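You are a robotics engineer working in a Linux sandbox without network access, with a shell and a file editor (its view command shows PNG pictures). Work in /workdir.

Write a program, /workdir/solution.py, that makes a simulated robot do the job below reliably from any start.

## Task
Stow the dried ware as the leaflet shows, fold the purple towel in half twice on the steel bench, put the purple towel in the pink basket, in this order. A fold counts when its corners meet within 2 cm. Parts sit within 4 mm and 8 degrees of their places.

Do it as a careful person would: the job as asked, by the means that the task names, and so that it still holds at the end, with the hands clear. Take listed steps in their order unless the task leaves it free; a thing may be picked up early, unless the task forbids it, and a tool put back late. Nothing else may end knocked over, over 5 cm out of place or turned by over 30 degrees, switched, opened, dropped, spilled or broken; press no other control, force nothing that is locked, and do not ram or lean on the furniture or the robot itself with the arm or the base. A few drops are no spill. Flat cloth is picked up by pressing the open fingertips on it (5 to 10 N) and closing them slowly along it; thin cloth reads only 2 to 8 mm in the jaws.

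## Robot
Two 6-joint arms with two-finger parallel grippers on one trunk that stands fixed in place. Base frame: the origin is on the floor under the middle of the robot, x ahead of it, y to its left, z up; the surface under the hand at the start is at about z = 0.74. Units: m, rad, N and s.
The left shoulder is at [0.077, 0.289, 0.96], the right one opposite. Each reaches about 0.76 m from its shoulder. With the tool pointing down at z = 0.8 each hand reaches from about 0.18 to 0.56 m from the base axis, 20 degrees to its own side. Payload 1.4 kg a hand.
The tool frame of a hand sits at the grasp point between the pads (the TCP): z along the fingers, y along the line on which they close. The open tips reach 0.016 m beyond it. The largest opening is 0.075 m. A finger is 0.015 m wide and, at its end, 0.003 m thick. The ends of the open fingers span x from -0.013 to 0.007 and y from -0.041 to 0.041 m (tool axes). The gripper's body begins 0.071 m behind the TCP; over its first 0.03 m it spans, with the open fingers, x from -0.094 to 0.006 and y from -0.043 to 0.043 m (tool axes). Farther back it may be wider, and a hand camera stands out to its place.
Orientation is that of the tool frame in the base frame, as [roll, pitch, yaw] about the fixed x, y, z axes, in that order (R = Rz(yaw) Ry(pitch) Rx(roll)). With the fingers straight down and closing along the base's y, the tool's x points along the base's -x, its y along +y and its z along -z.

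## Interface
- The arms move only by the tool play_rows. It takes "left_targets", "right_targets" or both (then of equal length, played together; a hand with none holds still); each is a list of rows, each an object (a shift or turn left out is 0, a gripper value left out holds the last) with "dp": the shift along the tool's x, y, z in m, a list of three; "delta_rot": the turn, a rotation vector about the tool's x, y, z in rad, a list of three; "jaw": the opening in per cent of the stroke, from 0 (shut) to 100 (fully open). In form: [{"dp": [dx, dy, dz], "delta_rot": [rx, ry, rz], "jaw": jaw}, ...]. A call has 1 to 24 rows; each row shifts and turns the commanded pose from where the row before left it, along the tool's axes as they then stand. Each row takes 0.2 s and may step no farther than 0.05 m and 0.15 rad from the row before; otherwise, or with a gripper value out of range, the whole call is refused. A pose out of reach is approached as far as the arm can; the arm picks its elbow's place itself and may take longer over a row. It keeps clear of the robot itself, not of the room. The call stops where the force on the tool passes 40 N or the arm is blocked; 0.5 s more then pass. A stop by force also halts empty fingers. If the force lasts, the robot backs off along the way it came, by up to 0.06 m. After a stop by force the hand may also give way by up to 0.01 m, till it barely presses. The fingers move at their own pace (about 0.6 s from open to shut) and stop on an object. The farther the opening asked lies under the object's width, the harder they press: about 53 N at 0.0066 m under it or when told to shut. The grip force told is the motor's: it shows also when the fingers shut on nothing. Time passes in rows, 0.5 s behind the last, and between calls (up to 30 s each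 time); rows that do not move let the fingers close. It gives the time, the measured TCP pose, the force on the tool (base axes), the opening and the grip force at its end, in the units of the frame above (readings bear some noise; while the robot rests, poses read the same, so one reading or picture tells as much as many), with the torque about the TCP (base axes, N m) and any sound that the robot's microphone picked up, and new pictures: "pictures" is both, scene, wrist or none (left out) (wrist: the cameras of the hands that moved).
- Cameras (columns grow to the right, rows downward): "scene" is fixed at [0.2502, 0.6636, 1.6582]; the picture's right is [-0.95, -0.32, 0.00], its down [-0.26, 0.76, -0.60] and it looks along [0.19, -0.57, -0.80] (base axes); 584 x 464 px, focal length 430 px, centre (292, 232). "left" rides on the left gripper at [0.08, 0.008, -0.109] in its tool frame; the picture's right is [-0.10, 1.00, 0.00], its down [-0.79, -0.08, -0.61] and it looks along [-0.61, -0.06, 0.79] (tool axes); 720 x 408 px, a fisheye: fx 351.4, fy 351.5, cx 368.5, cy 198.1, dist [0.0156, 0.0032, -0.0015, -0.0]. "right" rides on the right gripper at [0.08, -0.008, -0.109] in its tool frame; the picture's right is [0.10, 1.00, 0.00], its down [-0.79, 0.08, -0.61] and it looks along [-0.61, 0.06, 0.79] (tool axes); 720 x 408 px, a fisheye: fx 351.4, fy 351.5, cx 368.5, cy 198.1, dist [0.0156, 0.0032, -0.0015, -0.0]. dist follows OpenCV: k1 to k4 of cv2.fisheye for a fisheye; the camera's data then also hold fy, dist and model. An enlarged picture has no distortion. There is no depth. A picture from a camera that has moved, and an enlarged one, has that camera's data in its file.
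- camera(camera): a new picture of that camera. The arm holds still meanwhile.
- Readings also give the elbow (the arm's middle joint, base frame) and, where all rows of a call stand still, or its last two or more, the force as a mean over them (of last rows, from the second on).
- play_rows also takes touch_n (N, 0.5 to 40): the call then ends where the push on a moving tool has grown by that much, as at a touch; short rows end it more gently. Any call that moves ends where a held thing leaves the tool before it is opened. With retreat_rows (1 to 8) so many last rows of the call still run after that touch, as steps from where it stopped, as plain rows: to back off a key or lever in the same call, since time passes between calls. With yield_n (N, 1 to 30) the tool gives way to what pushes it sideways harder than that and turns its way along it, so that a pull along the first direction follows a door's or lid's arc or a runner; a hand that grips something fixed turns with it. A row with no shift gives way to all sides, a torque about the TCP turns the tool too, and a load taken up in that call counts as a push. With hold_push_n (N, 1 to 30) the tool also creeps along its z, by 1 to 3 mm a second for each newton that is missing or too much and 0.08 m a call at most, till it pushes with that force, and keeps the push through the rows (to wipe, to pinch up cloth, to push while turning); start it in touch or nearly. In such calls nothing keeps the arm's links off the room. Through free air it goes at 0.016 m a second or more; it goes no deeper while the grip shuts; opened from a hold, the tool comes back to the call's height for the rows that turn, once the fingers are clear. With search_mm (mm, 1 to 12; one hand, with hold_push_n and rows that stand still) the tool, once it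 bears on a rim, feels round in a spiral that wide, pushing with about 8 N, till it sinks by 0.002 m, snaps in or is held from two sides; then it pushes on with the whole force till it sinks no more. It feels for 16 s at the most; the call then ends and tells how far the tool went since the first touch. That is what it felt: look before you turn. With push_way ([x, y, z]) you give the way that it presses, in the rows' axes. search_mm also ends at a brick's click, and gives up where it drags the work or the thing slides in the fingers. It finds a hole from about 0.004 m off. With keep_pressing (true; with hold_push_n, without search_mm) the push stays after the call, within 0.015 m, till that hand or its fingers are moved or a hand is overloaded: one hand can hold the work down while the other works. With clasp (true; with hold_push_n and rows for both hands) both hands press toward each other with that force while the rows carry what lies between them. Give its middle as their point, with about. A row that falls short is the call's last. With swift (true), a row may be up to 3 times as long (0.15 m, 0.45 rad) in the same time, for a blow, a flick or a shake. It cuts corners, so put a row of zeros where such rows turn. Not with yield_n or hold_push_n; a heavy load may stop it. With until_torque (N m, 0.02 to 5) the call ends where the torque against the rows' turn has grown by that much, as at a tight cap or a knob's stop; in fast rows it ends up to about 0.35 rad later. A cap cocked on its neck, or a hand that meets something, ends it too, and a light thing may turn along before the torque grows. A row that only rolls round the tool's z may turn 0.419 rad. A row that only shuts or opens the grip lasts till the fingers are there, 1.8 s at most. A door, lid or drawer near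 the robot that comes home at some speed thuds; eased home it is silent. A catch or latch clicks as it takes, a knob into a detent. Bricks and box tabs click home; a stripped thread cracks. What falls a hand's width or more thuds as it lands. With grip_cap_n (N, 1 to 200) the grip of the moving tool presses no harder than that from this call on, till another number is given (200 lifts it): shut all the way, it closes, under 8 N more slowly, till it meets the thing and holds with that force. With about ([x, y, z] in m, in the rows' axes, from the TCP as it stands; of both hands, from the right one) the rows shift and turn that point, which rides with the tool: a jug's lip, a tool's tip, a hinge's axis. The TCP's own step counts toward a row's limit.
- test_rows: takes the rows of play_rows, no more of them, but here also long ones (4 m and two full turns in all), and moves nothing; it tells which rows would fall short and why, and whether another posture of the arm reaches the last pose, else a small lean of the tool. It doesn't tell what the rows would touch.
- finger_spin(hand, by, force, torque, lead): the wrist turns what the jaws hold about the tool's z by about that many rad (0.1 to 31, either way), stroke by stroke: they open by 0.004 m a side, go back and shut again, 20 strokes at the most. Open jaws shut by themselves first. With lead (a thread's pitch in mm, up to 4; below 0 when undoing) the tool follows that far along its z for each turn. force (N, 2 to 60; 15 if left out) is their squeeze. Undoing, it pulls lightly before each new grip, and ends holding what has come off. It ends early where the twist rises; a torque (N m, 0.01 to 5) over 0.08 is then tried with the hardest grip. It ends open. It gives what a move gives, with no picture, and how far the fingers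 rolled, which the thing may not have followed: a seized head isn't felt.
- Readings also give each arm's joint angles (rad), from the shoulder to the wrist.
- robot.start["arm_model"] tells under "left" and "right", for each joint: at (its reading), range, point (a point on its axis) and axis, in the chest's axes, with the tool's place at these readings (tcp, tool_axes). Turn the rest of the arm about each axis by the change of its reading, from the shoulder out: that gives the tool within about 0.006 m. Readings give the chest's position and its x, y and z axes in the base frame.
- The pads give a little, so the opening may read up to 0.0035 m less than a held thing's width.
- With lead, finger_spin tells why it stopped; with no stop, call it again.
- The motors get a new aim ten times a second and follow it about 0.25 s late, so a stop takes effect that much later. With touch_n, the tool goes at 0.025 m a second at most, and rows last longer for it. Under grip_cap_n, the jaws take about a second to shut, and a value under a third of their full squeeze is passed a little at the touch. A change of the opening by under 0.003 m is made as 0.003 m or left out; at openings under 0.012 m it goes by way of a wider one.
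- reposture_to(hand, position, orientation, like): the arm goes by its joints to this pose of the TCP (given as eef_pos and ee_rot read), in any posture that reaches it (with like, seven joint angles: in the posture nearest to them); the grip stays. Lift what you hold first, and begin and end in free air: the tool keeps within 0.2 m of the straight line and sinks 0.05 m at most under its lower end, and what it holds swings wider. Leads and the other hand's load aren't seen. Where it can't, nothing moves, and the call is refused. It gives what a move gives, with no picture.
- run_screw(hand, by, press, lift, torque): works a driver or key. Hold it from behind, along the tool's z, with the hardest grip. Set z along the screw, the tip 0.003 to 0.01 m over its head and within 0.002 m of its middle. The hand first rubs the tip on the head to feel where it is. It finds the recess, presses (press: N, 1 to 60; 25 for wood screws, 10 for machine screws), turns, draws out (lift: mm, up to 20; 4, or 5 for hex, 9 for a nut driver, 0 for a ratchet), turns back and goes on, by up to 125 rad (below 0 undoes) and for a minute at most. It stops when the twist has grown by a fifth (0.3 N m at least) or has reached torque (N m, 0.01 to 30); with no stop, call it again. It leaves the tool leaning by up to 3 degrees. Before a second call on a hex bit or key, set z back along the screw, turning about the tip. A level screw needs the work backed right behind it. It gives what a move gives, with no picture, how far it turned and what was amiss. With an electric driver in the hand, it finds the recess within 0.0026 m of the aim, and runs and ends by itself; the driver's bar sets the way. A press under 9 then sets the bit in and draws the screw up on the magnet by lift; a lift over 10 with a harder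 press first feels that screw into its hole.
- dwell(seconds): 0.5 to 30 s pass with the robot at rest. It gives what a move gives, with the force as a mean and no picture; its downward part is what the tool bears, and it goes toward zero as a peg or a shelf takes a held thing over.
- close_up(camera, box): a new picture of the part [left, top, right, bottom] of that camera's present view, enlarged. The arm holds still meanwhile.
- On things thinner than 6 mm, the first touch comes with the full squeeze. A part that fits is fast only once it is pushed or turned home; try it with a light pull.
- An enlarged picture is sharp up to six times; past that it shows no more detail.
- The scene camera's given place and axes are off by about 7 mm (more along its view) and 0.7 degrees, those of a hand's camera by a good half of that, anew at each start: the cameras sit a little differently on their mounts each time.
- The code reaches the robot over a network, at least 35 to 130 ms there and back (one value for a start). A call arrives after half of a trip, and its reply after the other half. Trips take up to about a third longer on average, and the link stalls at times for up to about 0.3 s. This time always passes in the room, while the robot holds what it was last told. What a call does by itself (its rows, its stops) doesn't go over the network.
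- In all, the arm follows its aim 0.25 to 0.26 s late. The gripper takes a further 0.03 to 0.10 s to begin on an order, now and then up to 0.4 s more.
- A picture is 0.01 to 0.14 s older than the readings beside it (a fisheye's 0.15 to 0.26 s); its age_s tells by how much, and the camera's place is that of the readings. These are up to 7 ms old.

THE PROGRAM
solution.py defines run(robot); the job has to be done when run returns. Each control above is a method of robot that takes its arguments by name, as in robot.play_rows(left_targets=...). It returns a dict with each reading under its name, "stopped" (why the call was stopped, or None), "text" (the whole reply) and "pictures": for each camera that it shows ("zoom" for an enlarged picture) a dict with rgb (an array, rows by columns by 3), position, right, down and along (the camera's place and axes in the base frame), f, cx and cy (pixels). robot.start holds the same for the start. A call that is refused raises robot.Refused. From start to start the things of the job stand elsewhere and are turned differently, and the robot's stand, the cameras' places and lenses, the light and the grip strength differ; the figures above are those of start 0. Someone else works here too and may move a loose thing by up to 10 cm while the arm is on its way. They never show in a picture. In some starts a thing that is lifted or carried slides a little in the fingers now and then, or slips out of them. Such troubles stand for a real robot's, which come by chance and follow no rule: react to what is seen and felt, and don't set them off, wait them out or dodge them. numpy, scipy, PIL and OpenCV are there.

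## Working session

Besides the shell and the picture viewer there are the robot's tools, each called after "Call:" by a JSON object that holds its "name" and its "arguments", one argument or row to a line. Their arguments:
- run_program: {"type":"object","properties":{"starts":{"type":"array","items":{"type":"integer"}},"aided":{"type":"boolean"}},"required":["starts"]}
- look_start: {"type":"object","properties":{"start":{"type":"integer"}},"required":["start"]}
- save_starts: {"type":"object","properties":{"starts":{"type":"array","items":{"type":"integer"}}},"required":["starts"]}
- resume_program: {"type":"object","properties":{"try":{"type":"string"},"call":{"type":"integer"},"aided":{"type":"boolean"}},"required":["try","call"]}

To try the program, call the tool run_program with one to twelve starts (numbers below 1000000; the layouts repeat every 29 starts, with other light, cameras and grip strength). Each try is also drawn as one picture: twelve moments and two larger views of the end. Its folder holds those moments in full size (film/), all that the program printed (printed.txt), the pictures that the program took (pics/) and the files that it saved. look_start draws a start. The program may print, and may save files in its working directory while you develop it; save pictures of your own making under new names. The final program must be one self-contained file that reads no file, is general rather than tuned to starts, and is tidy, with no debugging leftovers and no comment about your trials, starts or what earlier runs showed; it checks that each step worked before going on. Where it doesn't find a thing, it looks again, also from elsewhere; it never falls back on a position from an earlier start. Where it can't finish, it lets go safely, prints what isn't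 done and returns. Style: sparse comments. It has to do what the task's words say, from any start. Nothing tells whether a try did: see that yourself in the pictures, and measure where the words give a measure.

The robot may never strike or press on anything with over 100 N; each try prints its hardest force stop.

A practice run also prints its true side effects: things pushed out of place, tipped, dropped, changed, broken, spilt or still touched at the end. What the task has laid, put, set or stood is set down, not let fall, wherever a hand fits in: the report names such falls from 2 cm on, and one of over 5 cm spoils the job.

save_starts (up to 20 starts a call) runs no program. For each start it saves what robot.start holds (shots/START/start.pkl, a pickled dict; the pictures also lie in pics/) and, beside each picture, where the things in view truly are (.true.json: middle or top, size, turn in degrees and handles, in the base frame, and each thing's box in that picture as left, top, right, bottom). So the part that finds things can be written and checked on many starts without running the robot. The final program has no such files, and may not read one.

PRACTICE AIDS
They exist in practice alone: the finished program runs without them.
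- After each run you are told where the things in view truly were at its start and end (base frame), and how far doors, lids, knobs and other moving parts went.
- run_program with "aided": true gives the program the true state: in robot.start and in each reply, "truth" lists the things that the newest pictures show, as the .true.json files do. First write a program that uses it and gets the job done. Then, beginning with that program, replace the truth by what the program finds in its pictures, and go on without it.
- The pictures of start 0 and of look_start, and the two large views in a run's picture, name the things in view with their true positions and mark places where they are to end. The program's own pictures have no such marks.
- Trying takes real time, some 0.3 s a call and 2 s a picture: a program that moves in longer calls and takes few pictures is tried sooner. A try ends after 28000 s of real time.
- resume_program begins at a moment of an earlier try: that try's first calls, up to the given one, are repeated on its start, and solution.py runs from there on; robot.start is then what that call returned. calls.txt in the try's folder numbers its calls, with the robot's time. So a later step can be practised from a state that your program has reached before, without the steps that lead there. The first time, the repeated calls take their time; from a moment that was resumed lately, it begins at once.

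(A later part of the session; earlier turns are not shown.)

```bash
cd /workdir && cat src/g_towel.py
```

```text
CORNER_GAP, LAYER, WIDTH = 0.035, 0.0013, 0.272
NUDGED = vec(0.004, 0.008, 0.0005, 1e-5, 1e-5, 0.03)
HANG, BASKET, BASKET_RIM, BASKET_FLOOR = 0.295, 0.2, BENCH + 0.032, BENCH + 0.004
# How far the towel's left end should stand out over the tray's rim: when spread, and after the second fold.
OVER, FREE = 0.008, 0.014
# By the number of layers: how far from the corner they are clamped, the overhang that this needs, and the finger's reach under them.
CLAMPS = {2: (0.062, (0.006, 0.019), 0.015), 4: (0.045, (0.009, 0.022), 0.028)}
# The hem's way over the first fold: ahead of its end, above it, and the fingers' tilt.
ARC = ((-0.108, 0.076, 0), (-0.062, 0.07, 3), (-0.025, 0.049, 6), (-0.003, 0.027, 8), (0.009, 0.011, 10), (0.017, 0, 10))


def tips(p, R):
    """The hand's pose that has the lower edge of the fingertips at p."""
    return p - R @ vec(np.clip(-0.025 * R[2, 0], -0.004, 0.004), 0, TIP), R


def rolled(roll, facing=-90):
    """Tool axes: the fingers, one over the other, point toward facing and a little to its left."""
    return about(UP, facing + 90) @ about(AHEAD, -roll) @ tool(0, 18)


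def trunk_gap(p, R):
    return hand_points(p, R, 0.03)[1][:, 0].min() - 0.185


def awkward(arm, p, R):
    """How ill a place of the fingertips suits an arm: above 3 it cannot be taken."""
    pose = tips(p, R)
    spare = arm.spare(*pose)
    return max(0, 0.3 - spare) + 9 * (spare < 0.08) - 150 * min(0, trunk_gap(*pose))


class Pinch:
    """A pinch across the hem, by a corner; the hem runs along, the side edge inward."""

    def __init__(self, arm, corner, inward, along, swing, lean):
        along = unit(along + np.cross(inward, UP) * np.sign(np.cross(inward, UP) @ along))
        inward = unit(inward - along * (inward @ along))
        self.arm, self.swing, self.lean = arm, swing, lean
        self.p, self.R = at(corner, BENCH + 0.002) + 0.0125 * inward + 0.014 * along, tool(bearing(along) + swing, lean)
        # Where on the cloth the inner finger takes hold.
        inner = self.p - corner + about(UP, swing) @ inward * CORNER_GAP / 2
        self.depth, self.margin = inner @ inward, inner @ along
        self.cost = awkward(arm, self.p, self.R) + (swing / 35) ** 2 + abs(lean - 12) / 50

    def hung(self, middle):
        """The fingertips' place and axes that hold the hem taut about a middle."""
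        sign = self.arm.sign
        return middle + (SIDE / 2 - self.margin - 0.001) * sign * ASIDE, tool(np.clip(self.swing, -10, 10) - 90 * sign, 15)


class Hem:
    """Two neighbouring corners; the left hand is for the first."""

    def __init__(self, shape, first, second):
        self.shape, self.corners = shape, (first, second)
        self.middle, chord = (first.p + second.p) / 2, first.p - second.p
        self.yaw = wrap(bearing(chord) - 90)
        length = (second.index - first.index) % len(shape.outline) * Shape.CELL
        self.doubt = (first.doubt + second.doubt + abs(length - SIDE) / 0.03 + abs(self.yaw) / 150
                      + 9 * (not 0.15 < np.linalg.norm(chord) < SIDE + 0.012))

    def pinches(self, arms, middle=None, spin=0.0, leans=(12, 2, 22)):
        """The best pinch for each hand, as the hem lies or after a slide."""
        R, middle = about(UP, spin), self.middle if middle is None else middle
        return [min((Pinch(arm, middle + R @ (c.p - self.middle), *(R @ e for e in (c.back, c.forth)[::arm.sign]), swing, lean)
                     for swing in range(-20, 21, 10) for lean in leans), key=lambda pinch: pinch.cost)
                for arm, c in zip(arms, self.corners)]


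class Cloth(Job):
    """Looking at cloth, and pinching, carrying and sliding it."""

    def __init__(self, room):
        super().__init__(room)
        self.tray = max(room.all_of(TRAY), key=lambda tray: tray.p[1])
        self.far = min(room.stand.p[0] - 0.125, 0.48)
        self.lane = self.rim + OVER + 0.009 - SIDE / 2
        self.last_seen = at(np.median(room.cloth, axis=0) if len(room.cloth) else (self.far - 0.15, self.lane), BENCH)

    @property
    def rim(self):
        """Where the tray's rim runs beside the towel."""
        return self.tray.point(self.far - 0.12 - self.tray.p[0], -0.155, 0)[1]

    def replace_tray(self, shift=0 * UP):
        """The tray is light: where a finger has pushed it, later pictures have to find its place anew."""
        things, old = self.room.things, self.tray
        self.tray = things[things.index(old)] = Thing(TRAY, old.p + shift, old.R, NUDGED)

    def overlook(self, place):
        """Both hands look at a place, from its two sides."""
        paths = {}
        for arm in self.body.arms:
            p = vec(np.clip(place[0] + 0.04, 0.3, self.far - 0.03), np.clip(place[1], -0.3, 0.15) + 0.2 * arm.sign, 0.96)
            paths[arm] = [arm.leaned(at(arm.p, max(arm.p[2], 0.9)), arm.R), arm.leaned(p, tool(-45 * arm.sign), 0.1)]
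        self.body.move({arm: path[:1] for arm, path in paths.items()})
        self.body.move({arm: path[1:] for arm, path in paths.items()}, jaw=0, rest=3)
        return [self.room.look(arm) for arm in self.body.arms]

    def see(self):
        """The towel's whole outline."""
        sweep = [vec(x, self.lane + y, BENCH) for y in (0, 0.25, -0.25) for x in (0.3, self.far)]
        for place in [self.last_seen, *sweep]:
            views = []
            with suppress(Again):
                for again in range(3):
                    views += self.overlook(place)
                    shape = Shape(views, place)
                    whole = shape.sure.mean() > 0.97
                    if whole and (again or dist(shape.middle, place) < 0.06):
                        self.last_seen = shape.middle
                        keep('see', self, views, shape)
                        return shape
                    place = shape.middle if whole else shape.outline[~shape.sure].mean(0)
        raise GiveUp("the towel was not found")

    def corner_near(self, views, p, within, z=0.003):
        """The corner at a place, from the first picture that shows it clearly."""
        found = []
        for view in views:
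            with suppress(Again):
                shape = Shape([view], p, z=BENCH + z)
                keep('corner', self, [view], shape)
                found += sorted((c for c in shape.corners() if dist(c.p, p) < within), key=lambda c: dist(c.p, p) + 0.005 * c.doubt)[:1]
            if found and found[-1].doubt < 0.8:
                break
        if not found:
            raise Again("a corner is not where it should be")
        return min(found, key=lambda c: c.doubt)

    def sighted(self, views, p):
        """A raised corner, where the pictures' rays to it meet."""
        rays = [unit(self.corner_near([view], p, 0.04, 0.01).p - view.p) for view in views]
        across = [np.eye(3) - np.outer(ray, ray) for ray in rays]
        return np.linalg.solve(sum(across), sum(M @ view.p for M, view in zip(across, views)))

    def hover(self, places, gap):
        """places: {arm: (fingertips' place, axes)}. Brings the open hands near them, and looks."""
        poses = {arm: tips(p + 0.03 * UP - 0.04 * R[:, 2], R) for arm, (p, R) in places.items()}
        self.body.move({arm: [(at(p, 0.86), R), (p, R)] for arm, (p, R) in poses.items()}, jaw=gap, rest=3)
        return [self.room.look(arm) for arm in places]

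    def press(self, places, thick, push):
        """Sets the open fingertips on the cloth; gives the options that keep them pressed."""
        body, poses = self.body, {arm: tips(p + (0.012 + thick) * UP, R) for arm, (p, R) in places.items()}
        body.move({arm: [pose] for arm, pose in poses.items()}, step=0.02, rest=1)
        for arm, pose in poses.items():
            body.trim(arm, *pose, 0.0015, 1)
        body.move({arm: [(arm.goal()[0] - (0.012 + 0.7 * thick) * UP, None)] for arm in poses}, step=0.005)
        options = {"hold_push_n": push, "push_way": unit(sum(-R[2] for _, R in places.values())).tolist()}
        body.play({arm: [{}] * 4 for arm in poses}, **options)
        return options

    def pinch(self, places, thick=0.0, push=6, drift=0 * UP):
        """Presses, and closes the fingers slowly along the cloth; the hand follows by drift per metre of gap."""
        options = self.press(places, thick, push)
        for _ in range(4):
            gap = max(arm.gap for arm in places)
            with suppress(Again):
                self.body.grip(list(places), 0, int(gap / 0.004) + 1, drift * gap, **options)
                break
        tlog('pinched', self.body.reply, self.room)

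    def slide_jaws(self, arm, gap, still, **options):
        """Brings the jaws to a gap; the finger that lies toward still keeps its place."""
        side = arm.R[:, 1] * np.sign(arm.R[:, 1] @ still)
        for _ in range(3):
            with suppress(Again):
                change = arm.gap - gap
                return self.body.grip([arm], gap, int(abs(change) / 0.004) + 1, side * change / 2, **options)

    def clamp(self, corner, edge, layers, skew=0.0):
        """The left hand takes all layers flat between its fingers, where they stand out over the tray's rim. Its lower finger
        gets deeper under them by pushing the rim ahead. Gives the place of the fingertips on the cloth."""
        body, arm, (inset, _, bite) = self.body, self.body.left, CLAMPS[layers]
        here, wide = vec(corner[0] - inset, self.rim, BENCH), 0.04 + 0.005 * layers
        push = np.clip(self.rim + bite - edge, 0.001 * (layers - 2), 0.004 * layers - 0.0005)

        def pose(out, z, gap=wide, roll=64):
            """By the place of the lower fingertip."""
            R = rolled(roll, skew - 90)
            return here + vec(0, out, z) - R @ vec(0.002, gap / 2 + 0.002, TIP), R

        self.park(body.right)
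        self.travel(arm, *pose(0.055, 0.03), 0.88, jaw=wide, rest=3)
        self.room.look(arm)
        here[1], out = self.rim, 0.0095 - push
        rel('before', here, self, AHEAD, ASIDE, 'ABCD'); trayerr(self)
        body.go(arm, *pose(0.035, 0.0072), step=0.01, rest=1)
        body.trim(arm, *pose(0.035, 0.0062), 0.001, 1)
        body.shift(arm, (out - 0.035) * ASIDE, step=0.004, rest=1)
        body.trim(arm, *pose(out, 0.0062), 0.002, 1)
        self.replace_tray(min(0, (arm.p - pose(0.006, 0)[0])[1]) * ASIDE)
        log('   REL in', ((arm.p - pose(0, 0)[0]) * 1e3).round(1), arm.force); trayerr(self)
        body.go(arm, *pose(out, 0.015), step=0.003)
        stages = np.linspace((out, 0.015, wide, 64), (out - 0.006, 0.015, 0, 52), 13)[1:]
        with suppress(Again):
            body.play({arm: [arm.row_to(arm.chain.pose(arm.solve(*pose(*stage))[0]), stage[2]) for stage in stages] + [{}]})
        rel('shut', here, self, AHEAD, ASIDE, 'ABCD'); log('   REL gap %.1f' % (1e3 * arm.gap), ((arm.p + TIP * arm.R[:, 2] - here) * 1e3).round(1))
        if arm.gap < (layers - 0.5) * LAYER:
            self.slip_off(arm, ASIDE)
            raise Again("not all layers are in the fingers")
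        return arm.p + TIP * arm.R[:, 2]

    def slip_off(self, arm, way):
        """Opens, and draws the lower finger out from under the cloth."""
        self.slide_jaws(arm, 0.028, -UP)
        self.body.shift(arm, 0.02 * way + 0.002 * UP, step=0.005)
        self.body.shift(arm, 0.04 * UP - 0.04 * arm.R[:, 2], step=0.014)

    def held_at(self, arm, p, R):
        """The pose with the fingertips at p, leaned no more than reach and trunk need."""
        poses = (tips(p, about(ASIDE, tilt) @ R) for tilt in range(0, 41, 4))
        pose = next((pose for pose in poses if trunk_gap(*pose) > 0), tips(p, R))
        for _ in range(2):
            pose = tips(p, arm.leaned(*pose, 0.07)[1])
        return pose

    def carry(self, paths, exact=False, **options):
        """paths: {arm: [(fingertips' place, axes), ...]}."""
        paths = {arm: [self.held_at(arm, *pose) for pose in path] for arm, path in paths.items()}
        self.body.move(paths, **{"step": 0.02, "jaw": 0, "rest": 1, **options})
        if exact: tlog('  carried', self.body.reply, self.room)
        if min(arm.gap for arm in paths) < 0.0008:
            raise Again("the towel is not in the fingers")
        for arm in paths if exact else ():
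            self.body.trim(arm, *paths[arm][-1], 0.002, 1)

    def let_go(self, arms, gap, by, sweep=0 * UP):
        """Opens while the hands shift, so that the held edge has room to fall, and lifts them."""
        self.body.grip(arms, gap, 8, by)
        tlog('  opened', self.body.reply, self.room)
        self.body.move({arm: [(arm.goal()[0] + sweep + 0.003 * UP, None), (arm.goal()[0] + sweep + 0.05 * UP, None)]
                        for arm in arms}, step=0.01)
        self.body.anchor(arms)

    def slide(self, start, end, spin):
        """Presses the open fingertips on the towel, and moves and turns it on the bench."""
        start, end = at(start, BENCH + 0.003), at(end, BENCH + 0.003)
        cost, arm, facing, lean = min(
            ((awkward(arm, start, tool(facing, lean)) + awkward(arm, end, tool(facing + spin, lean)) + lean / 100, arm, facing, lean)
             for arm in self.body.arms for facing in range(-135, 136, 15) for lean in (0, 12, 24)), key=lambda way: way[0])
        log('slide', start, end, spin, cost, arm.side, facing, lean)
        if cost > 3:
            raise Again("the towel is out of reach")
        self.park(self.other(arm))
        self.travel(arm, *tips(start + 0.07 * UP, tool(facing, lean)), jaw=OPEN)
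        options = self.press({arm: (start, tool(facing, lean))}, 0.0, 5)
        tlog('  pressed', self.body.reply, self.room)
        goal = arm.p + tips(end, tool(facing + spin, lean))[0] - tips(start, tool(facing, lean))[0]
        for _ in range(2):
            if dist(goal, arm.p) > 0.0015:
                self.body.go(arm, arm.goal()[0] + at(goal - arm.p, 0), tool(facing + spin, lean), step=0.008, angle=0.06, rest=2, **options)
            log('   slid', ((arm.p - goal) * 1e3).round(1)[:2])
        self.body.shift(arm, 0.07 * UP, step=0.015)
        self.body.anchor([arm])
        self.last_seen = end


class Folding(Cloth):
    """Spreads and folds the towel, and puts it in the basket."""

    def hem_of(self, shape):
        corners = [c for c in shape.corners() if c.doubt < 1.5]
        hem = min((Hem(shape, a, b) for a, b in product(corners, corners) if a is not b), key=lambda h: h.doubt, default=None)
        log('   hems', sorted(round(float(Hem(shape, a, b).doubt), 2) for a, b in product(corners, corners) if a is not b)[:3])
        return hem if hem and hem.doubt < 4 else None

    def arrange(self, hem):
        """Slides the towel to where both hands can take its hem."""
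        places = [(vec(x, self.lane + y, BENCH), spin) for x in (0.3, 0.32) for y in (-0.03, 0, 0.03)
                  for spin in np.arange(-30, 31, 10) - hem.yaw]
        middle, spin = min(places, key=lambda o: sum(p.cost for p in hem.pinches(self.body.arms, *o, (12,)))
                           + 2 * dist(o[0], hem.middle) + abs(o[1]) / 200)
        end = middle + about(UP, spin) @ (hem.shape.middle - hem.middle)
        self.slide(hem.shape.middle, end, np.clip(spin, -90, 90))

    def lay_half(self, pinches, aside=0.0, step=0.02):
        """Hangs the towel free, and lays its lower half down."""
        tops = {p.arm: p.hung(vec(self.far, self.lane + aside, BENCH + HANG)) for p in pinches}
        self.carry({arm: [(top - 0.04 * AHEAD, R), (top, R)] for arm, (top, R) in tops.items()}, step=0.025, rest=5)
        self.carry({arm: [(at(top, BENCH + 0.006) + vec(-(0.252 + 0.005 * (arm.sign > 0)) * np.sin(t), 0, 0.25 * np.cos(t)), R)
                          for t in np.radians([8, 22, 36, 50, 64])] for arm, (top, R) in tops.items()}, step=step, rest=3)

    def lay_out(self, pinches):
        """Lifts the towel by its hem and lays half of it down, its left edge over the rim; gives the two corners that lie."""
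        tops, flat = [p.hung(vec(self.far, self.lane, BENCH + HANG)) for p in pinches], True
        self.carry({p.arm: [(p.p + 0.01 * UP, p.R), (p.p + 0.03 * UP, p.R)] for p in pinches}, step=0.01)
        self.body.anchor(self.body.arms)
        self.carry({p.arm: [(p.p + vec(0.03, 0, 0.07), p.R), (at((p.p + top) / 2, 0.93), blend((top, p.R), (top, R), 0.5)[1])]
                    for p, (top, R) in zip(pinches, tops)}, step=0.025, rest=0)
        for attempt in range(8):
            if not flat:
                # A corner that has caught on the rim keeps its crease till it has lain flat, beside the rim or beyond it.
                self.lay_half(pinches, (0.026, -0.028)[attempt % 2])
            self.lay_half(pinches, step=0.02 if flat else 0.045)
            views, middle = [self.room.snap(arm) for arm in self.body.arms], vec(self.far - 0.06, self.lane, BENCH)
            flat = False
            with suppress(Again):
                right = self.corner_near(views[::-1], middle - WIDTH / 2 * ASIDE, 0.06)
                short = self.rim + OVER - WIDTH - right.p[1]
                log('   far', right.p, round(right.doubt, 2), 'short %.0f' % (short * 1e3))
                rel('far', vec(0, self.rim, 0), self, AHEAD, ASIDE, 'AB')
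                self.lane += (0.8 if attempt == 0 else 0.6) * short
                left = self.sighted(views, right.p + WIDTH * ASIDE)
                log('   REL seen', ((np.array([right.p, left]) - (0, self.rim, BENCH)) * 1e3).round().ravel(), 'len %.0f' % (1e3 * dist(left, right.p)))
                flat = right.doubt < 1.3 and abs(dist(left, right.p) - WIDTH) < 0.009
                if flat and abs(short) < 0.0035 + 0.001 * attempt:
                    return at(left, BENCH), at(right.p, BENCH)
        raise Again("the towel does not lie flat")

    def first_fold(self, hem):
        """Tells whether it folded the towel, or had to slide it first."""
        arms, pinches = self.body.arms, hem.pinches(self.body.arms)
        log('   pinches', [(p.swing, p.lean, round(float(p.cost), 2)) for p in pinches])
        if max(p.cost for p in pinches) > 0.8:
            self.arrange(hem)
            return False
        views = self.hover({p.arm: (p.p, p.R) for p in pinches}, CORNER_GAP)
        for view, corner in zip(views, hem.corners):
            seen = self.corner_near([view], corner.p, 0.012).p
            log('   hover', ((seen - corner.p) * 1e3).round(1))
            corner.p = (corner.p + seen) / 2
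        pinches = hem.pinches(arms)
        self.pinch({p.arm: (p.p, p.R) for p in pinches})
        if max(arm.gap for arm in arms) > 3 * LAYER:
            raise Again("too much cloth is in the fingers")
        self.fold_over(pinches, self.lay_out(pinches))
        return True

    def fold_over(self, pinches, ends):
        """Lays the hem on the two corners that lie; the left one lies higher, on the rim."""
        arms, side = self.body.arms, unit(ends[0] - ends[1])
        way, paths = np.cross(side, UP), {}
        for p, end, height, short in zip(pinches, ends, (0.023, 0.014), (0.018, 0.01)):
            end = at(end, BENCH + height) - (p.depth + short) * way + (0.003 - p.margin * p.arm.sign) * side
            paths[p.arm] = [(end + x * way + z * UP, about(side, -tilt) @ p.arm.R) for x, z, tilt in ARC]
        self.carry(paths)
        # The inner fingers pin the cloth while the hem unfolds.
        options = self.press({arm: (path[-1][0] - 0.012 * UP, path[-1][1]) for arm, path in paths.items()}, 0.002, 4)
        tlog('  pressed', self.body.reply, self.room)
        self.body.grip(arms, 0.045, 10, 0.021 * way, **options)
        self.body.play({arm: [{}] * 2 for arm in arms}, **options)
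        tlog('  opened', self.body.reply, self.room)
        self.body.move({arm: [(arm.goal()[0] + 0.05 * UP, None)] for arm in arms}, step=0.01)
        self.body.anchor(arms)
        self.last_seen = (ends[0] + ends[1]) / 2 - SIDE / 4 * way

    def edges(self, view, *xs):
        """Where the towel's far edge crosses the rim, and how far its left end stands out at some places; by a picture
        from over the rim, where height does not mislead."""
        shape = Shape([view], vec(xs[0], self.rim, BENCH), z=BENCH + 0.016)
        keep('edge', self, [view], shape)
        outline = shape.outline[shape.sure]
        strips = [outline[abs(outline[:, 0] - x) < 0.01, 1] for x in xs]
        if not all(map(len, strips)):
            raise Again("the towel's end is not seen")
        rel('true', vec(0, self.rim, 0), self, AHEAD, ASIDE, 'ABCD'); trayerr(self)
        out = [y[y > y.max() - 0.006].mean() for y in strips]
        log('   REL edge', ((np.array(out) - self.rim) * 1e3).round(1), (np.array(xs) * 1e3).round())
        return outline[abs(outline[:, 1] - self.rim) < 0.003, 0].max(initial=0), *out

    def clampable(self, shape, layers):
        """The left end's far corner, its edge where it is clamped, and its skew, if it stands out over the rim by the right
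        amount; else slides it so."""
        arm, (_, axes, _), (inset, (least, most), _) = self.body.left, shape.box(), CLAMPS[layers]
        skew = wrap(2 * bearing(axes[:, 0]) - 180) / 2 * (layers == 2)
        x = shape.outline[shape.outline[:, 1] > shape.outline[:, 1].max() - 0.06, 0].max()
        if abs(skew) > 30 or abs(shape.outline[:, 1].max() - self.rim) > 0.12:
            raise GiveUp("the folded towel is out of place")
        self.travel(arm, vec(x - 0.085, self.rim + 0.008, 0.9), tool(), jaw=OPEN, rest=3)
        view = self.room.snap(arm)
        self.room.refit([view], self.tray, (16, 10, 6, 3))
        _, corner, edge = self.edges(self.room.take_in(view), x - 0.02, x - inset)
        if least < edge - self.rim < most and abs(skew) < 6:
            return vec(x, corner, BENCH), edge, skew
        short, pivot = self.rim + (least + most) / 2 - edge, vec(x - inset, edge, BENCH)
        # The cloth lags behind the fingers.
        short = 1.25 * short if short < 0 else short + 0.001 * layers
        self.slide(shape.middle, pivot + short * ASIDE + about(UP, -skew) @ (shape.middle - pivot), -skew)

    def second_fold(self, corner, edge, skew):
        """The left hand hangs the strip by its left end, lays the other end over the rim, and folds it back."""
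        arm, held = self.body.left, self.clamp(corner, edge, 2, skew)
        here, reach = vec(held[0], self.rim, BENCH), edge - held[1] - 0.201
        path = lambda origin, *stages: {arm: [(origin + vec(0, y, z), rolled(roll)) for y, z, roll in stages]}
        self.carry(path(here, (-0.005, 0.05, 50), (-0.03, 0.15, 40)), rest=0)
        for _ in range(4):
            self.carry(path(here, (-0.03, HANG, 30)), rest=0)
            self.carry(path(here, (0.085, HANG, 30)), step=0.015, rest=6)
            rel('hung', here, self, AHEAD, ASIDE, 'ABCD')
            self.carry(path(here, (0.05, 0.255, 28), (-0.015, 0.225, 26), (-0.075, 0.19, 24), (-0.125, 0.14, 22), (reach, 0.1, 20)),
                       True, step=0.015)
            rel('laid', here, self, AHEAD, ASIDE, 'ABCD')
            self.carry(path(here, (-0.1, 0.115, 25), (-0.05, 0.1, 35)), step=0.014, rest=3)
            view = self.room.snap(arm)
            self.room.refit([view], self.tray, (16, 10, 6, 3))
            far, target, middle = self.edges(view, corner[0] - 0.015, corner[0] - 0.035)
            if 0.003 < middle - self.rim < 0.03:
                break
            reach += 0.5 * (self.rim + FREE - middle)
        ahead = 0.8 * np.clip(far - corner[0], 0, 0.025) - 0.0035
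        end = vec(held[0] + ahead, target - 0.8 * (corner[1] - held[1]), BENCH + 0.023)
        log('   REL depth %.1f %.1f ahead %.1f' % ((corner[1] - held[1]) * 1e3, (edge - held[1]) * 1e3, ahead * 1e3))
        self.carry(path(end, (-0.03, 0.05, 50), (0, 0.022, 55), (0, 0, 55)), True, step=0.012)
        rel('tips', arm.p + TIP * arm.R[:, 2], self, AHEAD, ASIDE, 'ABCD')
        self.slip_off(arm, ASIDE)
        self.last_seen = end - SIDE / 4 * ASIDE

    def folds_in(self, shape, made):
        """How many of the folds that were made the outline bears out."""
        _, _, (long, short) = shape.box()
        log('   box', shape.box()[0], round(bearing(shape.box()[1][:, 0])), '%.0f %.0f' % (long * 1e3, short * 1e3), 'fill %.3f' % (shape.area / long / short))
        if shape.area < 0.8 * long * short or short < 0.11:
            return 0
        return 2 if made == 2 and long < 0.175 else 1 if made and abs(long - SIDE) < 0.022 and short < 0.158 else 0

    def find_basket(self):
        """The basket's middle, the heading of its sides, and the pictures that show it."""
        arm = self.body.left
        for x, y in product((0.03, -0.15), (0.22, 0.05, 0.35)):
            place, views = self.room.stand.point(x, y, BASKET_RIM - BENCH), []
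            with suppress(Again):
                for aside in (0, 15, -15):
                    views += filter(None, [self.view_of(arm, place, aside, 0.4)])
                    shape = Shape(views, place, pink, BASKET_RIM)
                    place, axes, sides = shape.box()
                    keep('basket', self, views, shape)
                    log('   basket', place, bearing(axes[:, 0]), sides, shape.sure.mean())
                    if shape.sure.mean() > 0.8 and sides[1] > 0.18:
                        # The near wall's outside widens the outline; the far rim is true.
                        facing = (bearing(axes[:, 0]) + 45) % 90 - 45
                        return place + heading(facing) * (((shape.outline - place) @ heading(facing)).max() - BASKET / 2), facing, views
        raise GiveUp("the basket was not found")

    def stow(self, corner, edge, basket, facing):
        """Takes the folded towel by its open end, and lays it in the basket with the spine trailing."""
        arm, way = self.body.left, heading(facing)
        log('CYC before', own(self, -90))
        held = self.clamp(corner, edge, 4)
        self.carry({arm: [(held + vec(0, y, z), rolled(52)) for y, z in ((-0.01, 0.04), (-0.04, 0.11), (-0.04, 0.17))]}, step=0.015, rest=0)
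        log('CYC up    ', own(self, -90), arm.gap)
        origin = at(basket + (SIDE / 4 - CLAMPS[4][0]) * np.cross(UP, way), BASKET_FLOOR)
        path = lambda *stages: {arm: [(origin + x * way + z * UP, rolled(roll, facing)) for x, z, roll in stages]}
        self.carry(path((-0.2, 0.185, 50)), step=0.025, angle=0.09, rest=3)
        keep('staged', self, [self.room.snap(arm)], None)
        self.carry(path((0.05, 0.185, 50)), step=0.025, rest=4)
        keep('staged', self, [self.room.snap(arm)], None)
        self.carry(path((0.05, 0.135, 50), (0.03, 0.1, 50), (-0.005, 0.055, 46), (-0.033, 0.022, 42), (-0.04, 0.011, 42)), True, step=0.01)
        rel('down', basket, self, way, np.cross(UP, way), 'ABCD')
        self.slip_off(arm, -0.8 * way)
        rel('left', basket, self, way, np.cross(UP, way), 'ABCD')
        log('CYC after ', own(self, facing))

    def in_basket(self):
        """Makes sure that the towel lies folded within the basket; gives its outline and the basket's heading."""
        basket, facing, views = self.find_basket()
        shape = Shape(views, basket, z=BENCH + 0.02)
        keep('final', self, views, shape)
        log('   FINAL', own(self, facing), shape.box()[2], np.abs((shape.outline - basket) @ about(UP, facing))[:, :2].max(0))
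        if np.abs((shape.outline - basket) @ about(UP, facing))[:, :2].max() > BASKET / 2 - 0.006 or shape.box()[2][0] > 0.17:
            raise GiveUp("the towel does not lie folded within the basket")
        return shape.outline, facing

    def pat(self, outline, facing):
        """Presses the corners flat, which the pinches have bent up."""
        arm, inward = self.body.left, heading(facing - 45)
        p = at(outline[np.argmin(outline @ inward)], BASKET_FLOOR) + 0.015 * inward
        with suppress(Again):
            R = arm.leaned(*tips(p + 0.05 * UP, tool(facing, 15)), 0.08)[1]
            self.travel(arm, *tips(p + 0.06 * UP, R), 0.85, jaw=0.012, rest=1)
            self.press({arm: (p, R)}, 0.012, 4)
        self.body.shift(arm, 0.06 * UP, step=0.015)
        self.body.anchor([arm])

    def put_down(self):
        """After a mishap: lowers what is in the fingers, and lets go."""
        arms = [arm for arm in self.body.arms if 0.0008 < arm.gap < 0.015]
        for arm in self.body.arms:
            arm.aim = arm.read_pose()
        if arms:
            with suppress(Again):
                self.carry({arm: [(vec(max(arm.p[0] - 0.7 * (arm.p[2] - BENCH), 0.26), arm.p[1], BENCH + 0.012), arm.R)] for arm in arms})
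        with suppress(Again):
            self.let_go([arm for arm in self.body.arms if arm.p[2] < 0.9] or self.body.arms, 0.04, 0.003 * UP)

    def run(self):
        folds = 0
        for _ in range(16):
            try:
                shape = self.see()
                folds = self.folds_in(shape, folds)
                if folds == 2:
                    if end := self.clampable(shape, 4):
                        self.stow(*end[:2], *self.find_basket()[:2])
                        self.pat(*self.in_basket())
                        self.in_basket()
                        return
                elif folds == 1:
                    if end := self.clampable(shape, 2):
                        self.second_fold(*end)
                        folds = 2
                elif hem := self.hem_of(shape):
                    folds = self.first_fold(hem)
                else:
                    self.slide(shape.middle, vec(self.far - 0.13, self.lane - 0.02, BENCH), 30)
            except Again as why:
                log('   AGAIN', why)
                self.put_down()
        raise GiveUp("the towel could not be folded")
```

```bash
cd /workdir && cat src/h_main.py e11.py off.py ed.py t3.sh; sed -n 1,140p src/c_sight.py
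```

```text
STEPS = (("stacking the basins and bowls", Stacking), ("hanging the ladles", Hanging),
         ("folding the towel and putting it in the basket", Folding))


def surveyed(body):
    for swing in (0, 12, -12):
        with suppress(Again):
            room = Room(body)
            room.survey(swing)
            return room
    raise GiveUp("the stand and the ware were not found")


def clear_hands(room):
    job = Job(room)
    for arm in sorted(room.body.arms, key=lambda arm: arm.p[2]):
        if arm.p[2] < 0.86:
            job.withdraw(arm)
        with suppress(Again):
            job.park(arm, jaw=OPEN)


def run(robot):
    body, room, steps = Robot(robot), None, list(STEPS)
    try:
        room = surveyed(body)
        while steps:
            steps[0][1](room).run()
            steps.pop(0)
        print("Done: the ware is stowed, and the towel lies folded in the basket.")
    except (GiveUp, Again) as why:
        print(f"Stopped, because {why}. Not done: {'; '.join(name for name, _ in steps)}.")
    if room:
        clear_hands(room)
real_run=run
def staged(cls,tag):
  class S(cls):
    def run(s):
      r=s.room.robot
      for c in r.calls: tru(c[2]); towel(c[2],s.room)
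      s.room.sxy=STANDXY[0]
      if tag=='1': report(s.room)
      else: s.body.dwell(); checkpoint('room'+tag,r,s.room)
      try: super().run()
      except Exception as e: log('END',tag,repr(e),s.body.reply['time_s']); raise
      log('DONE'+tag,tru(r.last,9) if tag=='1' else htru(r.last),s.body.reply['time_s'],'wall %.0f'%(time.time()-T0))
  return S
T0=time.time()
STEPS=[(n,staged(c,str(i+1))) for i,(n,c) in enumerate(STEPS)]
def run(robot):
  robot=Tape(robot)
  try: real_run(robot)
  finally: log('wall %.0f cpu %.0f'%(time.time()-T0,time.process_time())); robot.save(); pickle.dump(SHOTS,open('shots.pkl','wb'))
import glob
for f in sorted(glob.glob('/workdir/src/[a-h]_*.py')): exec(compile(open(f).read(),f,'exec'))
import pickle,sys,json,os,time,io
exec(open('/workdir/src/dev.py').read().replace("open('log.txt','w')","sys.stdout if os.environ.get('LOG') else io.StringIO()"))
from mont import mont
np.set_printoptions(precision=4,suppress=True,linewidth=200)
class Fake:
    def __init__(s,n): s.start=pickle.load(open(f'/workdir/shots/{n}/start.pkl','rb')) if isinstance(n,int) else n
def truth(n):
    T={}
    for f in glob.glob(f'/workdir/shots/{n%29}/**/*.true.json',recursive=True):
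        t=json.load(open(f))
        for o in (t if isinstance(t,list) else t['things']): T[(o['name'],tuple(o.get('centre',o.get('top'))))]=o
    return list(T.values())
def stand_xy(n): return vec(*[t for t in truth(n) if 'stand' in t['name']][0]['centre'][:2],0)
def true_things(n):
    S=stand_xy(n); o=[]
    for k,ps in ((BOWL,[(-245,391),(-356,492),(-356,290),(-134,492),(-134,290),(-355,-487)]),(LARGE_BASIN,[(-173,-451)]),(SMALL_BASIN,[(-330,-314)]),(TRAY,[(-245,391),(-245,-389)])):
        for p in ps: o.append(Thing(k,S+at(vec(*p)/1000,k.foot),spread=vec(4e-4,4e-4,2e-4,1e-5,1e-5,1e-5)))
    return o
def rect(cam,o,e1,e2,w,h,res,grid=0.02,gamma=0.7):
    "image of the plane o+e1*s+e2*t; s right, t down"
    s,t=np.meshgrid((np.arange(int(w/res))+.5)*res,(np.arange(int(h/res))+.5)*res)
    P=vec(*o)+s[...,None]*vec(*e1)+t[...,None]*vec(*e2); u=cam.project(P)
    im=sample(cam.rgb,u)[...,::-1]*cam.sees(u)[...,None]; im=np.ascontiguousarray((255*(im/255.)**gamma).astype(np.uint8))
    if grid:
        for a in np.arange(0,w,grid):
            for c in np.arange(0,h,grid): cv2.circle(im,(int(a/res),int(c/res)),1,(0,255,255) if abs(a/grid%5)>.01 or abs(c/grid%5)>.01 else (0,0,255),-1)
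    return im
def draw(cam,P,col=(0,255,0),im=None,r=1,gamma=0.7,k=1):
    if im is None:
        im=np.ascontiguousarray((255*(cam.rgb[...,::-1]/255.)**gamma).astype(np.uint8))
        if k!=1: im=cv2.resize(im,None,fx=k,fy=k,interpolation=cv2.INTER_CUBIC)
    U=np.atleast_2d(P); U=cam.project(U) if U.shape[-1]==3 else U
    for u in U.reshape(-1,2)*k:
        if np.all(np.abs(u)<5000): cv2.circle(im,(int((u[0]-.5)*16),int((u[1]-.5)*16)),int(r*16),col,-1,cv2.LINE_AA,4)
    return im
def show(v,things=None,k=1,r=.8):
    im=draw(v,np.zeros((0,2)),k=k)
    for t in (v.marks if things is None else things):
        draw(v,v.edges(t,t.outline)[0],(0,0,255),im,r,k=k)
        if t in v.marks: draw(v,v.marks[t][1],(0,255,0),im,r,k=k)
    return im
def old_views(start):
    "views of run 005, with the old calibration"
    out,st=pickle.load(open(f'/workdir/runs/005_start{start}/cal.pkl','rb')); b=Robot(Fake(st)); C=pickle.load(open('/workdir/cals.pkl','rb')); V=[]
    for a in b.arms: c=C[(start,a.side)]; a.x=np.r_[c[:9],0,0,c[9:]]
    for h,rep in out:
        a=getattr(b,h); cam=Camera(rep['pictures'][h]); R=cam.R@a.mount[1].T; q=a.chain.solve(cam.p-R@a.mount[0],R)[0]
        a.reply=dict(st); a.reply[h+'_joint angles']=np.insert(q,2,0); V.append(View(rep['pictures'][h],a))
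    return b,V
class Replay:
    "serves the recorded replies in order"
    def __init__(s,run): s.start,s.calls=pickle.load(open(f'/workdir/runs/{run}/tape.pkl','rb')); s.i=0; s.Refused=RuntimeError; s.run=run
    def full(s,i):
        r=s.calls[i][2]; P={}
        for c,p in r.get('pictures',{}).items():
            f=sorted(glob.glob(f'/workdir/runs/{s.run}/pics/*_{c}.png'))
            if p['rgb'] is None:
                n=sum(c in x[2].get('pictures',{}) for x in s.calls[i:]); p=dict(p,rgb=cv2.imread(f[-n])[...,::-1].copy())
            P[c]=p
        return dict(r,pictures=P)
    def __getattr__(s,name):
        def f(**k):
            while s.calls[s.i][0]!=name: s.i+=1
            s.i+=1; s.last=s.full(s.i-1); return s.last
        return f
def tape_views(run,b=None,only=None):
    r=Replay(run); b=b or Robot(r); V=[]
    for i,(name,k,rep) in enumerate(r.calls):
        if 'left_eef_pos' in rep: b.take(rep)
        if name in('camera','close_up') and k['camera']!='scene' and (not only or only(i)):
            rep=r.full(i)
            v=View(next(iter(rep['pictures'].values())),getattr(b,k['camera'])); v.truth=rep.get('truth'); v.call=i; v.reply=b.reply; V.append(v)
    return b,V
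def sub(path, a, b, n=1):
    s=open(path).read(); assert s.count(a)>=1, (path,a); open(path,'w').write(s.replace(a,b) if n==0 else s.replace(a,b,n))
def between(path, a, b, new):
    s=open(path).read(); i=s.index(a); j=len(s) if b is None else s.index(b,i); open(path,'w').write(s[:i]+new+s[j:])
#!/bin/bash
n=${1:-$(ls runs | tail -1 | cut -c1-3)}
for d in runs/${n}_*; do echo "== ${d:5}"; grep -E "${2:-DONE|END|AGAIN|STOP|CYC (bef|aft)|FINAL|^wall}" $d/log.txt | grep -v "held thing\|as much as was" | sed -e 's/^ *//' -e 's/GAPS //' -e 's/REL //' -e 's/CYC //' | cut -c1-${3:-190}; done; date


# How red, green and blue change from the inside of an edge to its outside.
ANY, BRIGHTER, DARKER = vec(0, 0, 0), vec(0.33, 0.33, 0.33), vec(-0.33, -0.33, -0.33)
INTO_BLUE, OUT_OF_BLUE = vec(-1.3, 0, 0.8), vec(1.3, 0, -0.8)


def wire(points, sense=ANY, tube=0.0):
    """Outline rows (point, tangent, sense, tube radius) along a chain of points, the inside to its left."""
    a, b = np.asarray(points[:-1], float), np.asarray(points[1:], float)
    return np.c_[(a + b) / 2, unit(b - a), np.tile(np.r_[sense, tube], (len(a), 1))]


def line(a, b, sense=ANY, tube=0.0, step=0.012):
    return wire(np.linspace(a, b, max(1, round(np.linalg.norm(np.subtract(b, a)) / step)) + 1), sense, tube)


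def rod(a, b, tube, step=0.012):
    return np.r_[line(a, b, ANY, tube, step), line(b, a, ANY, tube, step)]


def circle(radius, z, sense=ANY, tube=0.0, count=48):
    a = np.linspace(0, 2 * np.pi, count + 1)
    r = radius / np.cos(np.pi / count)
    return wire(np.c_[r * np.cos(a), r * np.sin(a), np.full(len(a), z)], sense, tube)


def oblong(length, width, z, corner, sense=ANY, tube=0.0, step=0.015):
    x, y = length / 2, width / 2
    ends = [((x, corner - y), (x, y - corner)), ((x - corner, y), (corner - x, y)),
            ((-x, y - corner), (-x, corner - y)), ((corner - x, -y), (x - corner, -y))]
    return np.concatenate([line(at(a, z), at(b, z), sense, tube, step) for a, b in ends])


def finger_outline(gap):
    rows = []
    for s in (1, -1):
        points = (FINGER + vec(0, gap / 2, 0)) * (1, s, 1)
        rows += [line(a, b, BRIGHTER, step=0.003) for a, b in zip(points[::s][:-1], points[::s][1:])]
    return np.concatenate(rows)


FINGER = np.array([[77, 168, -400], [73, 114, -260], [64, 66, -120], [64, 41, 20], [52, 25, 160], [52, 0, 160],
                   [-51, 0, 160], [-153, 0, 60], [-388, 0, -300]]) * 1e-4
FINGER_HULL = np.r_[FINGER, np.array([[8, 21, -52], [8, 24, -68], [8, 0, -72], [-60, 0, -68], [-30, 22, -68]]) * 1e-3]
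PALM_HULL = np.array([[x, y, z] for x in (0.006, -0.1) for y in (-0.052, 0.052) for z in (-0.068, -0.13)])


class Kind:
    """A sort of thing: its outline about the middle of its foot, the finer one that shows from close by,
    and the discs (radius, height) by which it hides others."""

    def __init__(self, name, outline, foot=BENCH, discs=(), detail=None, size=(0, 0)):
        self.name, self.outline, self.foot, self.discs = name, outline, foot, discs
        self.detail = outline if detail is None else detail
        self.radius, self.height = discs[0] if discs else size


def basin(name, radius, height, floor):
    """A steel basin shows both sides of its rim's bead, its flange's inner edge and rings on its floor."""
    flange = circle(radius - 0.0098, height - 0.002)
    outline = np.r_[circle(radius, height, BRIGHTER, -0.0012), circle(radius, height, DARKER, 0.0012, 24),
                    flange[::2], circle(floor, 0.0014, DARKER)]
    detail = np.r_[circle(radius, height, ANY, -0.0012), circle(radius, height, ANY, 0.0012), flange, circle(floor, 0.0014),
                   circle(1.113 * floor, 0.0052)[::2], circle(0.44 * floor, 0.0014)[::2], circle(0.531 * floor, 0.0014)[::2]]
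    return Kind(name, outline, TRAY_FLOOR, ((radius + 0.001, height + 0.001), (0.75 * radius, height / 2), (floor, 0)), detail)


def moved(rows, p, R):
    return np.c_[p + rows[:, :3] @ R.T, rows[:, 3:6] @ R.T, rows[:, 6:]]


def cup_outline(count):
    return moved(circle(CUP_RADIUS, 0, count=count), CUP_AT, CUP_AXES)


def ladle_outline(step):
    corners = np.r_[HANDLE * (1, -1, 1), HANDLE[::-1]]
    a = np.linspace(0, 2 * np.pi, round(0.08 / step) + 1)
    handle = [line(p, q, step=step) for p, q in zip(corners[:-1], corners[1:])]
    handle.append(wire(np.c_[0.008 * np.cos(a), 0.0046 * np.sin(a), 0 * a]))
    return np.r_[moved(np.concatenate(handle), HOLE, HANDLE_AXES), cup_outline(round(0.3 / step))]


TRAY_FLOOR = BENCH + 0.004
BOWL = Kind("bowl", circle(0.0582, 0.0525, INTO_BLUE), TRAY_FLOOR, ((0.061, 0.053), (0.053, 0.03), (0.036, 0.008)),
            circle(0.0593, 0.0525, INTO_BLUE, -0.001, 96))
SMALL_BASIN = basin("small basin", 0.0777, 0.0493, 0.0439)
LARGE_BASIN = basin("large basin", 0.0916, 0.0546, 0.0513)
RING = Kind("ring", np.r_[circle(0.0572, 0.0075, DARKER), circle(0.0615, 0.0085, BRIGHTER)])
# The stand's axes have their origin in the ring.
POSTS = [(vec(0.075, y, 0.01), vec(0.075, y, 0.26)) for y in (-0.102, -0.337)]
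RAIL = vec(0.075, -0.116, 0.275), vec(0.075, -0.323, 0.275)
PEGS = [(vec(0.075, y, 0.275), vec(0.019, y, 0.281)) for y in (-0.137, -0.217, -0.297)]
STAND = Kind("stand", np.concatenate([RING.outline, *[rod(a, b, 0.005, 0.018) for a, b in (*POSTS, RAIL)],
                                      *[rod(0.8 * a + 0.2 * b, b, 0.002, 0.007) for a, b in PEGS],
                                      line((-0.0988, 0.09, 0.003), (-0.0988, -0.34, 0.003), BRIGHTER, step=0.015)]))
# A ladle's axes are those in which it lies, with the origin under its cup and x toward its hole.
CUP_AT, CUP_AXES, CUP_RADIUS = vec(0, 0, 0.0232), about((0, 1, 0), 20.5), 0.0361
HOLE, HANDLE_AXES = vec(0.2063, 0, 0.003), about((0, 1, 0), 2.7)
HANDLE = np.array([[-168, 80, 0], [-158, 50, 0], [-95, 51, 0], [-70, 65, 0], [-45, 86, 0], [-25, 99, 0], [-8, 104, 0],
                   [8, 101, 0], [12.3, 75, 0], [14.1, 25, 0]]) * (1e-3, 1e-4, 0)
CUP = Kind("cup", cup_outline(32))
LADLE = Kind("ladle", ladle_outline(0.012), TRAY_FLOOR, detail=ladle_outline(0.004), size=(0.037, 0.036))
TRAY = Kind("tray", oblong(0.33, 0.31, 0.006, 0.02, OUT_OF_BLUE, 0.005))
ON_BENCH, ROUND = vec(0.1, 0.1, 0.0005, 1e-5, 1e-5, 0.3), vec(0.1, 0.1, 0.0005, 1e-5, 1e-5, 1e-5)
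LOOSE = vec(0.1, 0.1, 0.02, 0.06, 0.06, 1e-5)


class Thing:
    """Something seen; x is its shift and turn, in a frame (pivot, axes), from where it was first taken to be."""

    def __init__(self, kind, p, R=None, spread=ROUND, frame=None):
        self.kind, self.outline, self.landmark = kind, kind.outline, True
        self.base = np.asarray(p, float), np.eye(3) if R is None else R
        self.origin, self.axes = frame or (self.base[0], np.eye(3))
        self.x, self.mean, self.spread = np.zeros(6), np.zeros(6), spread

    @property
    def pivot(self):
        return self.origin + self.axes @ self.x[:3]

    @property
    def p(self):
        return self.pivot + turn(self.axes @ self.x[3:]) @ (self.base[0] - self.origin)

    @property
    def R(self):
        return turn(self.axes @ self.x[3:]) @ self.base[1]

    @property
    def tilt(self):
        return np.degrees(np.arccos(min(self.R[2, 2], 1)))

    @property
    def twists(self):
        return twists(self.pivot, self.axes)

    def point(self, *local):
        return self.p + self.R @ vec(*local)
```

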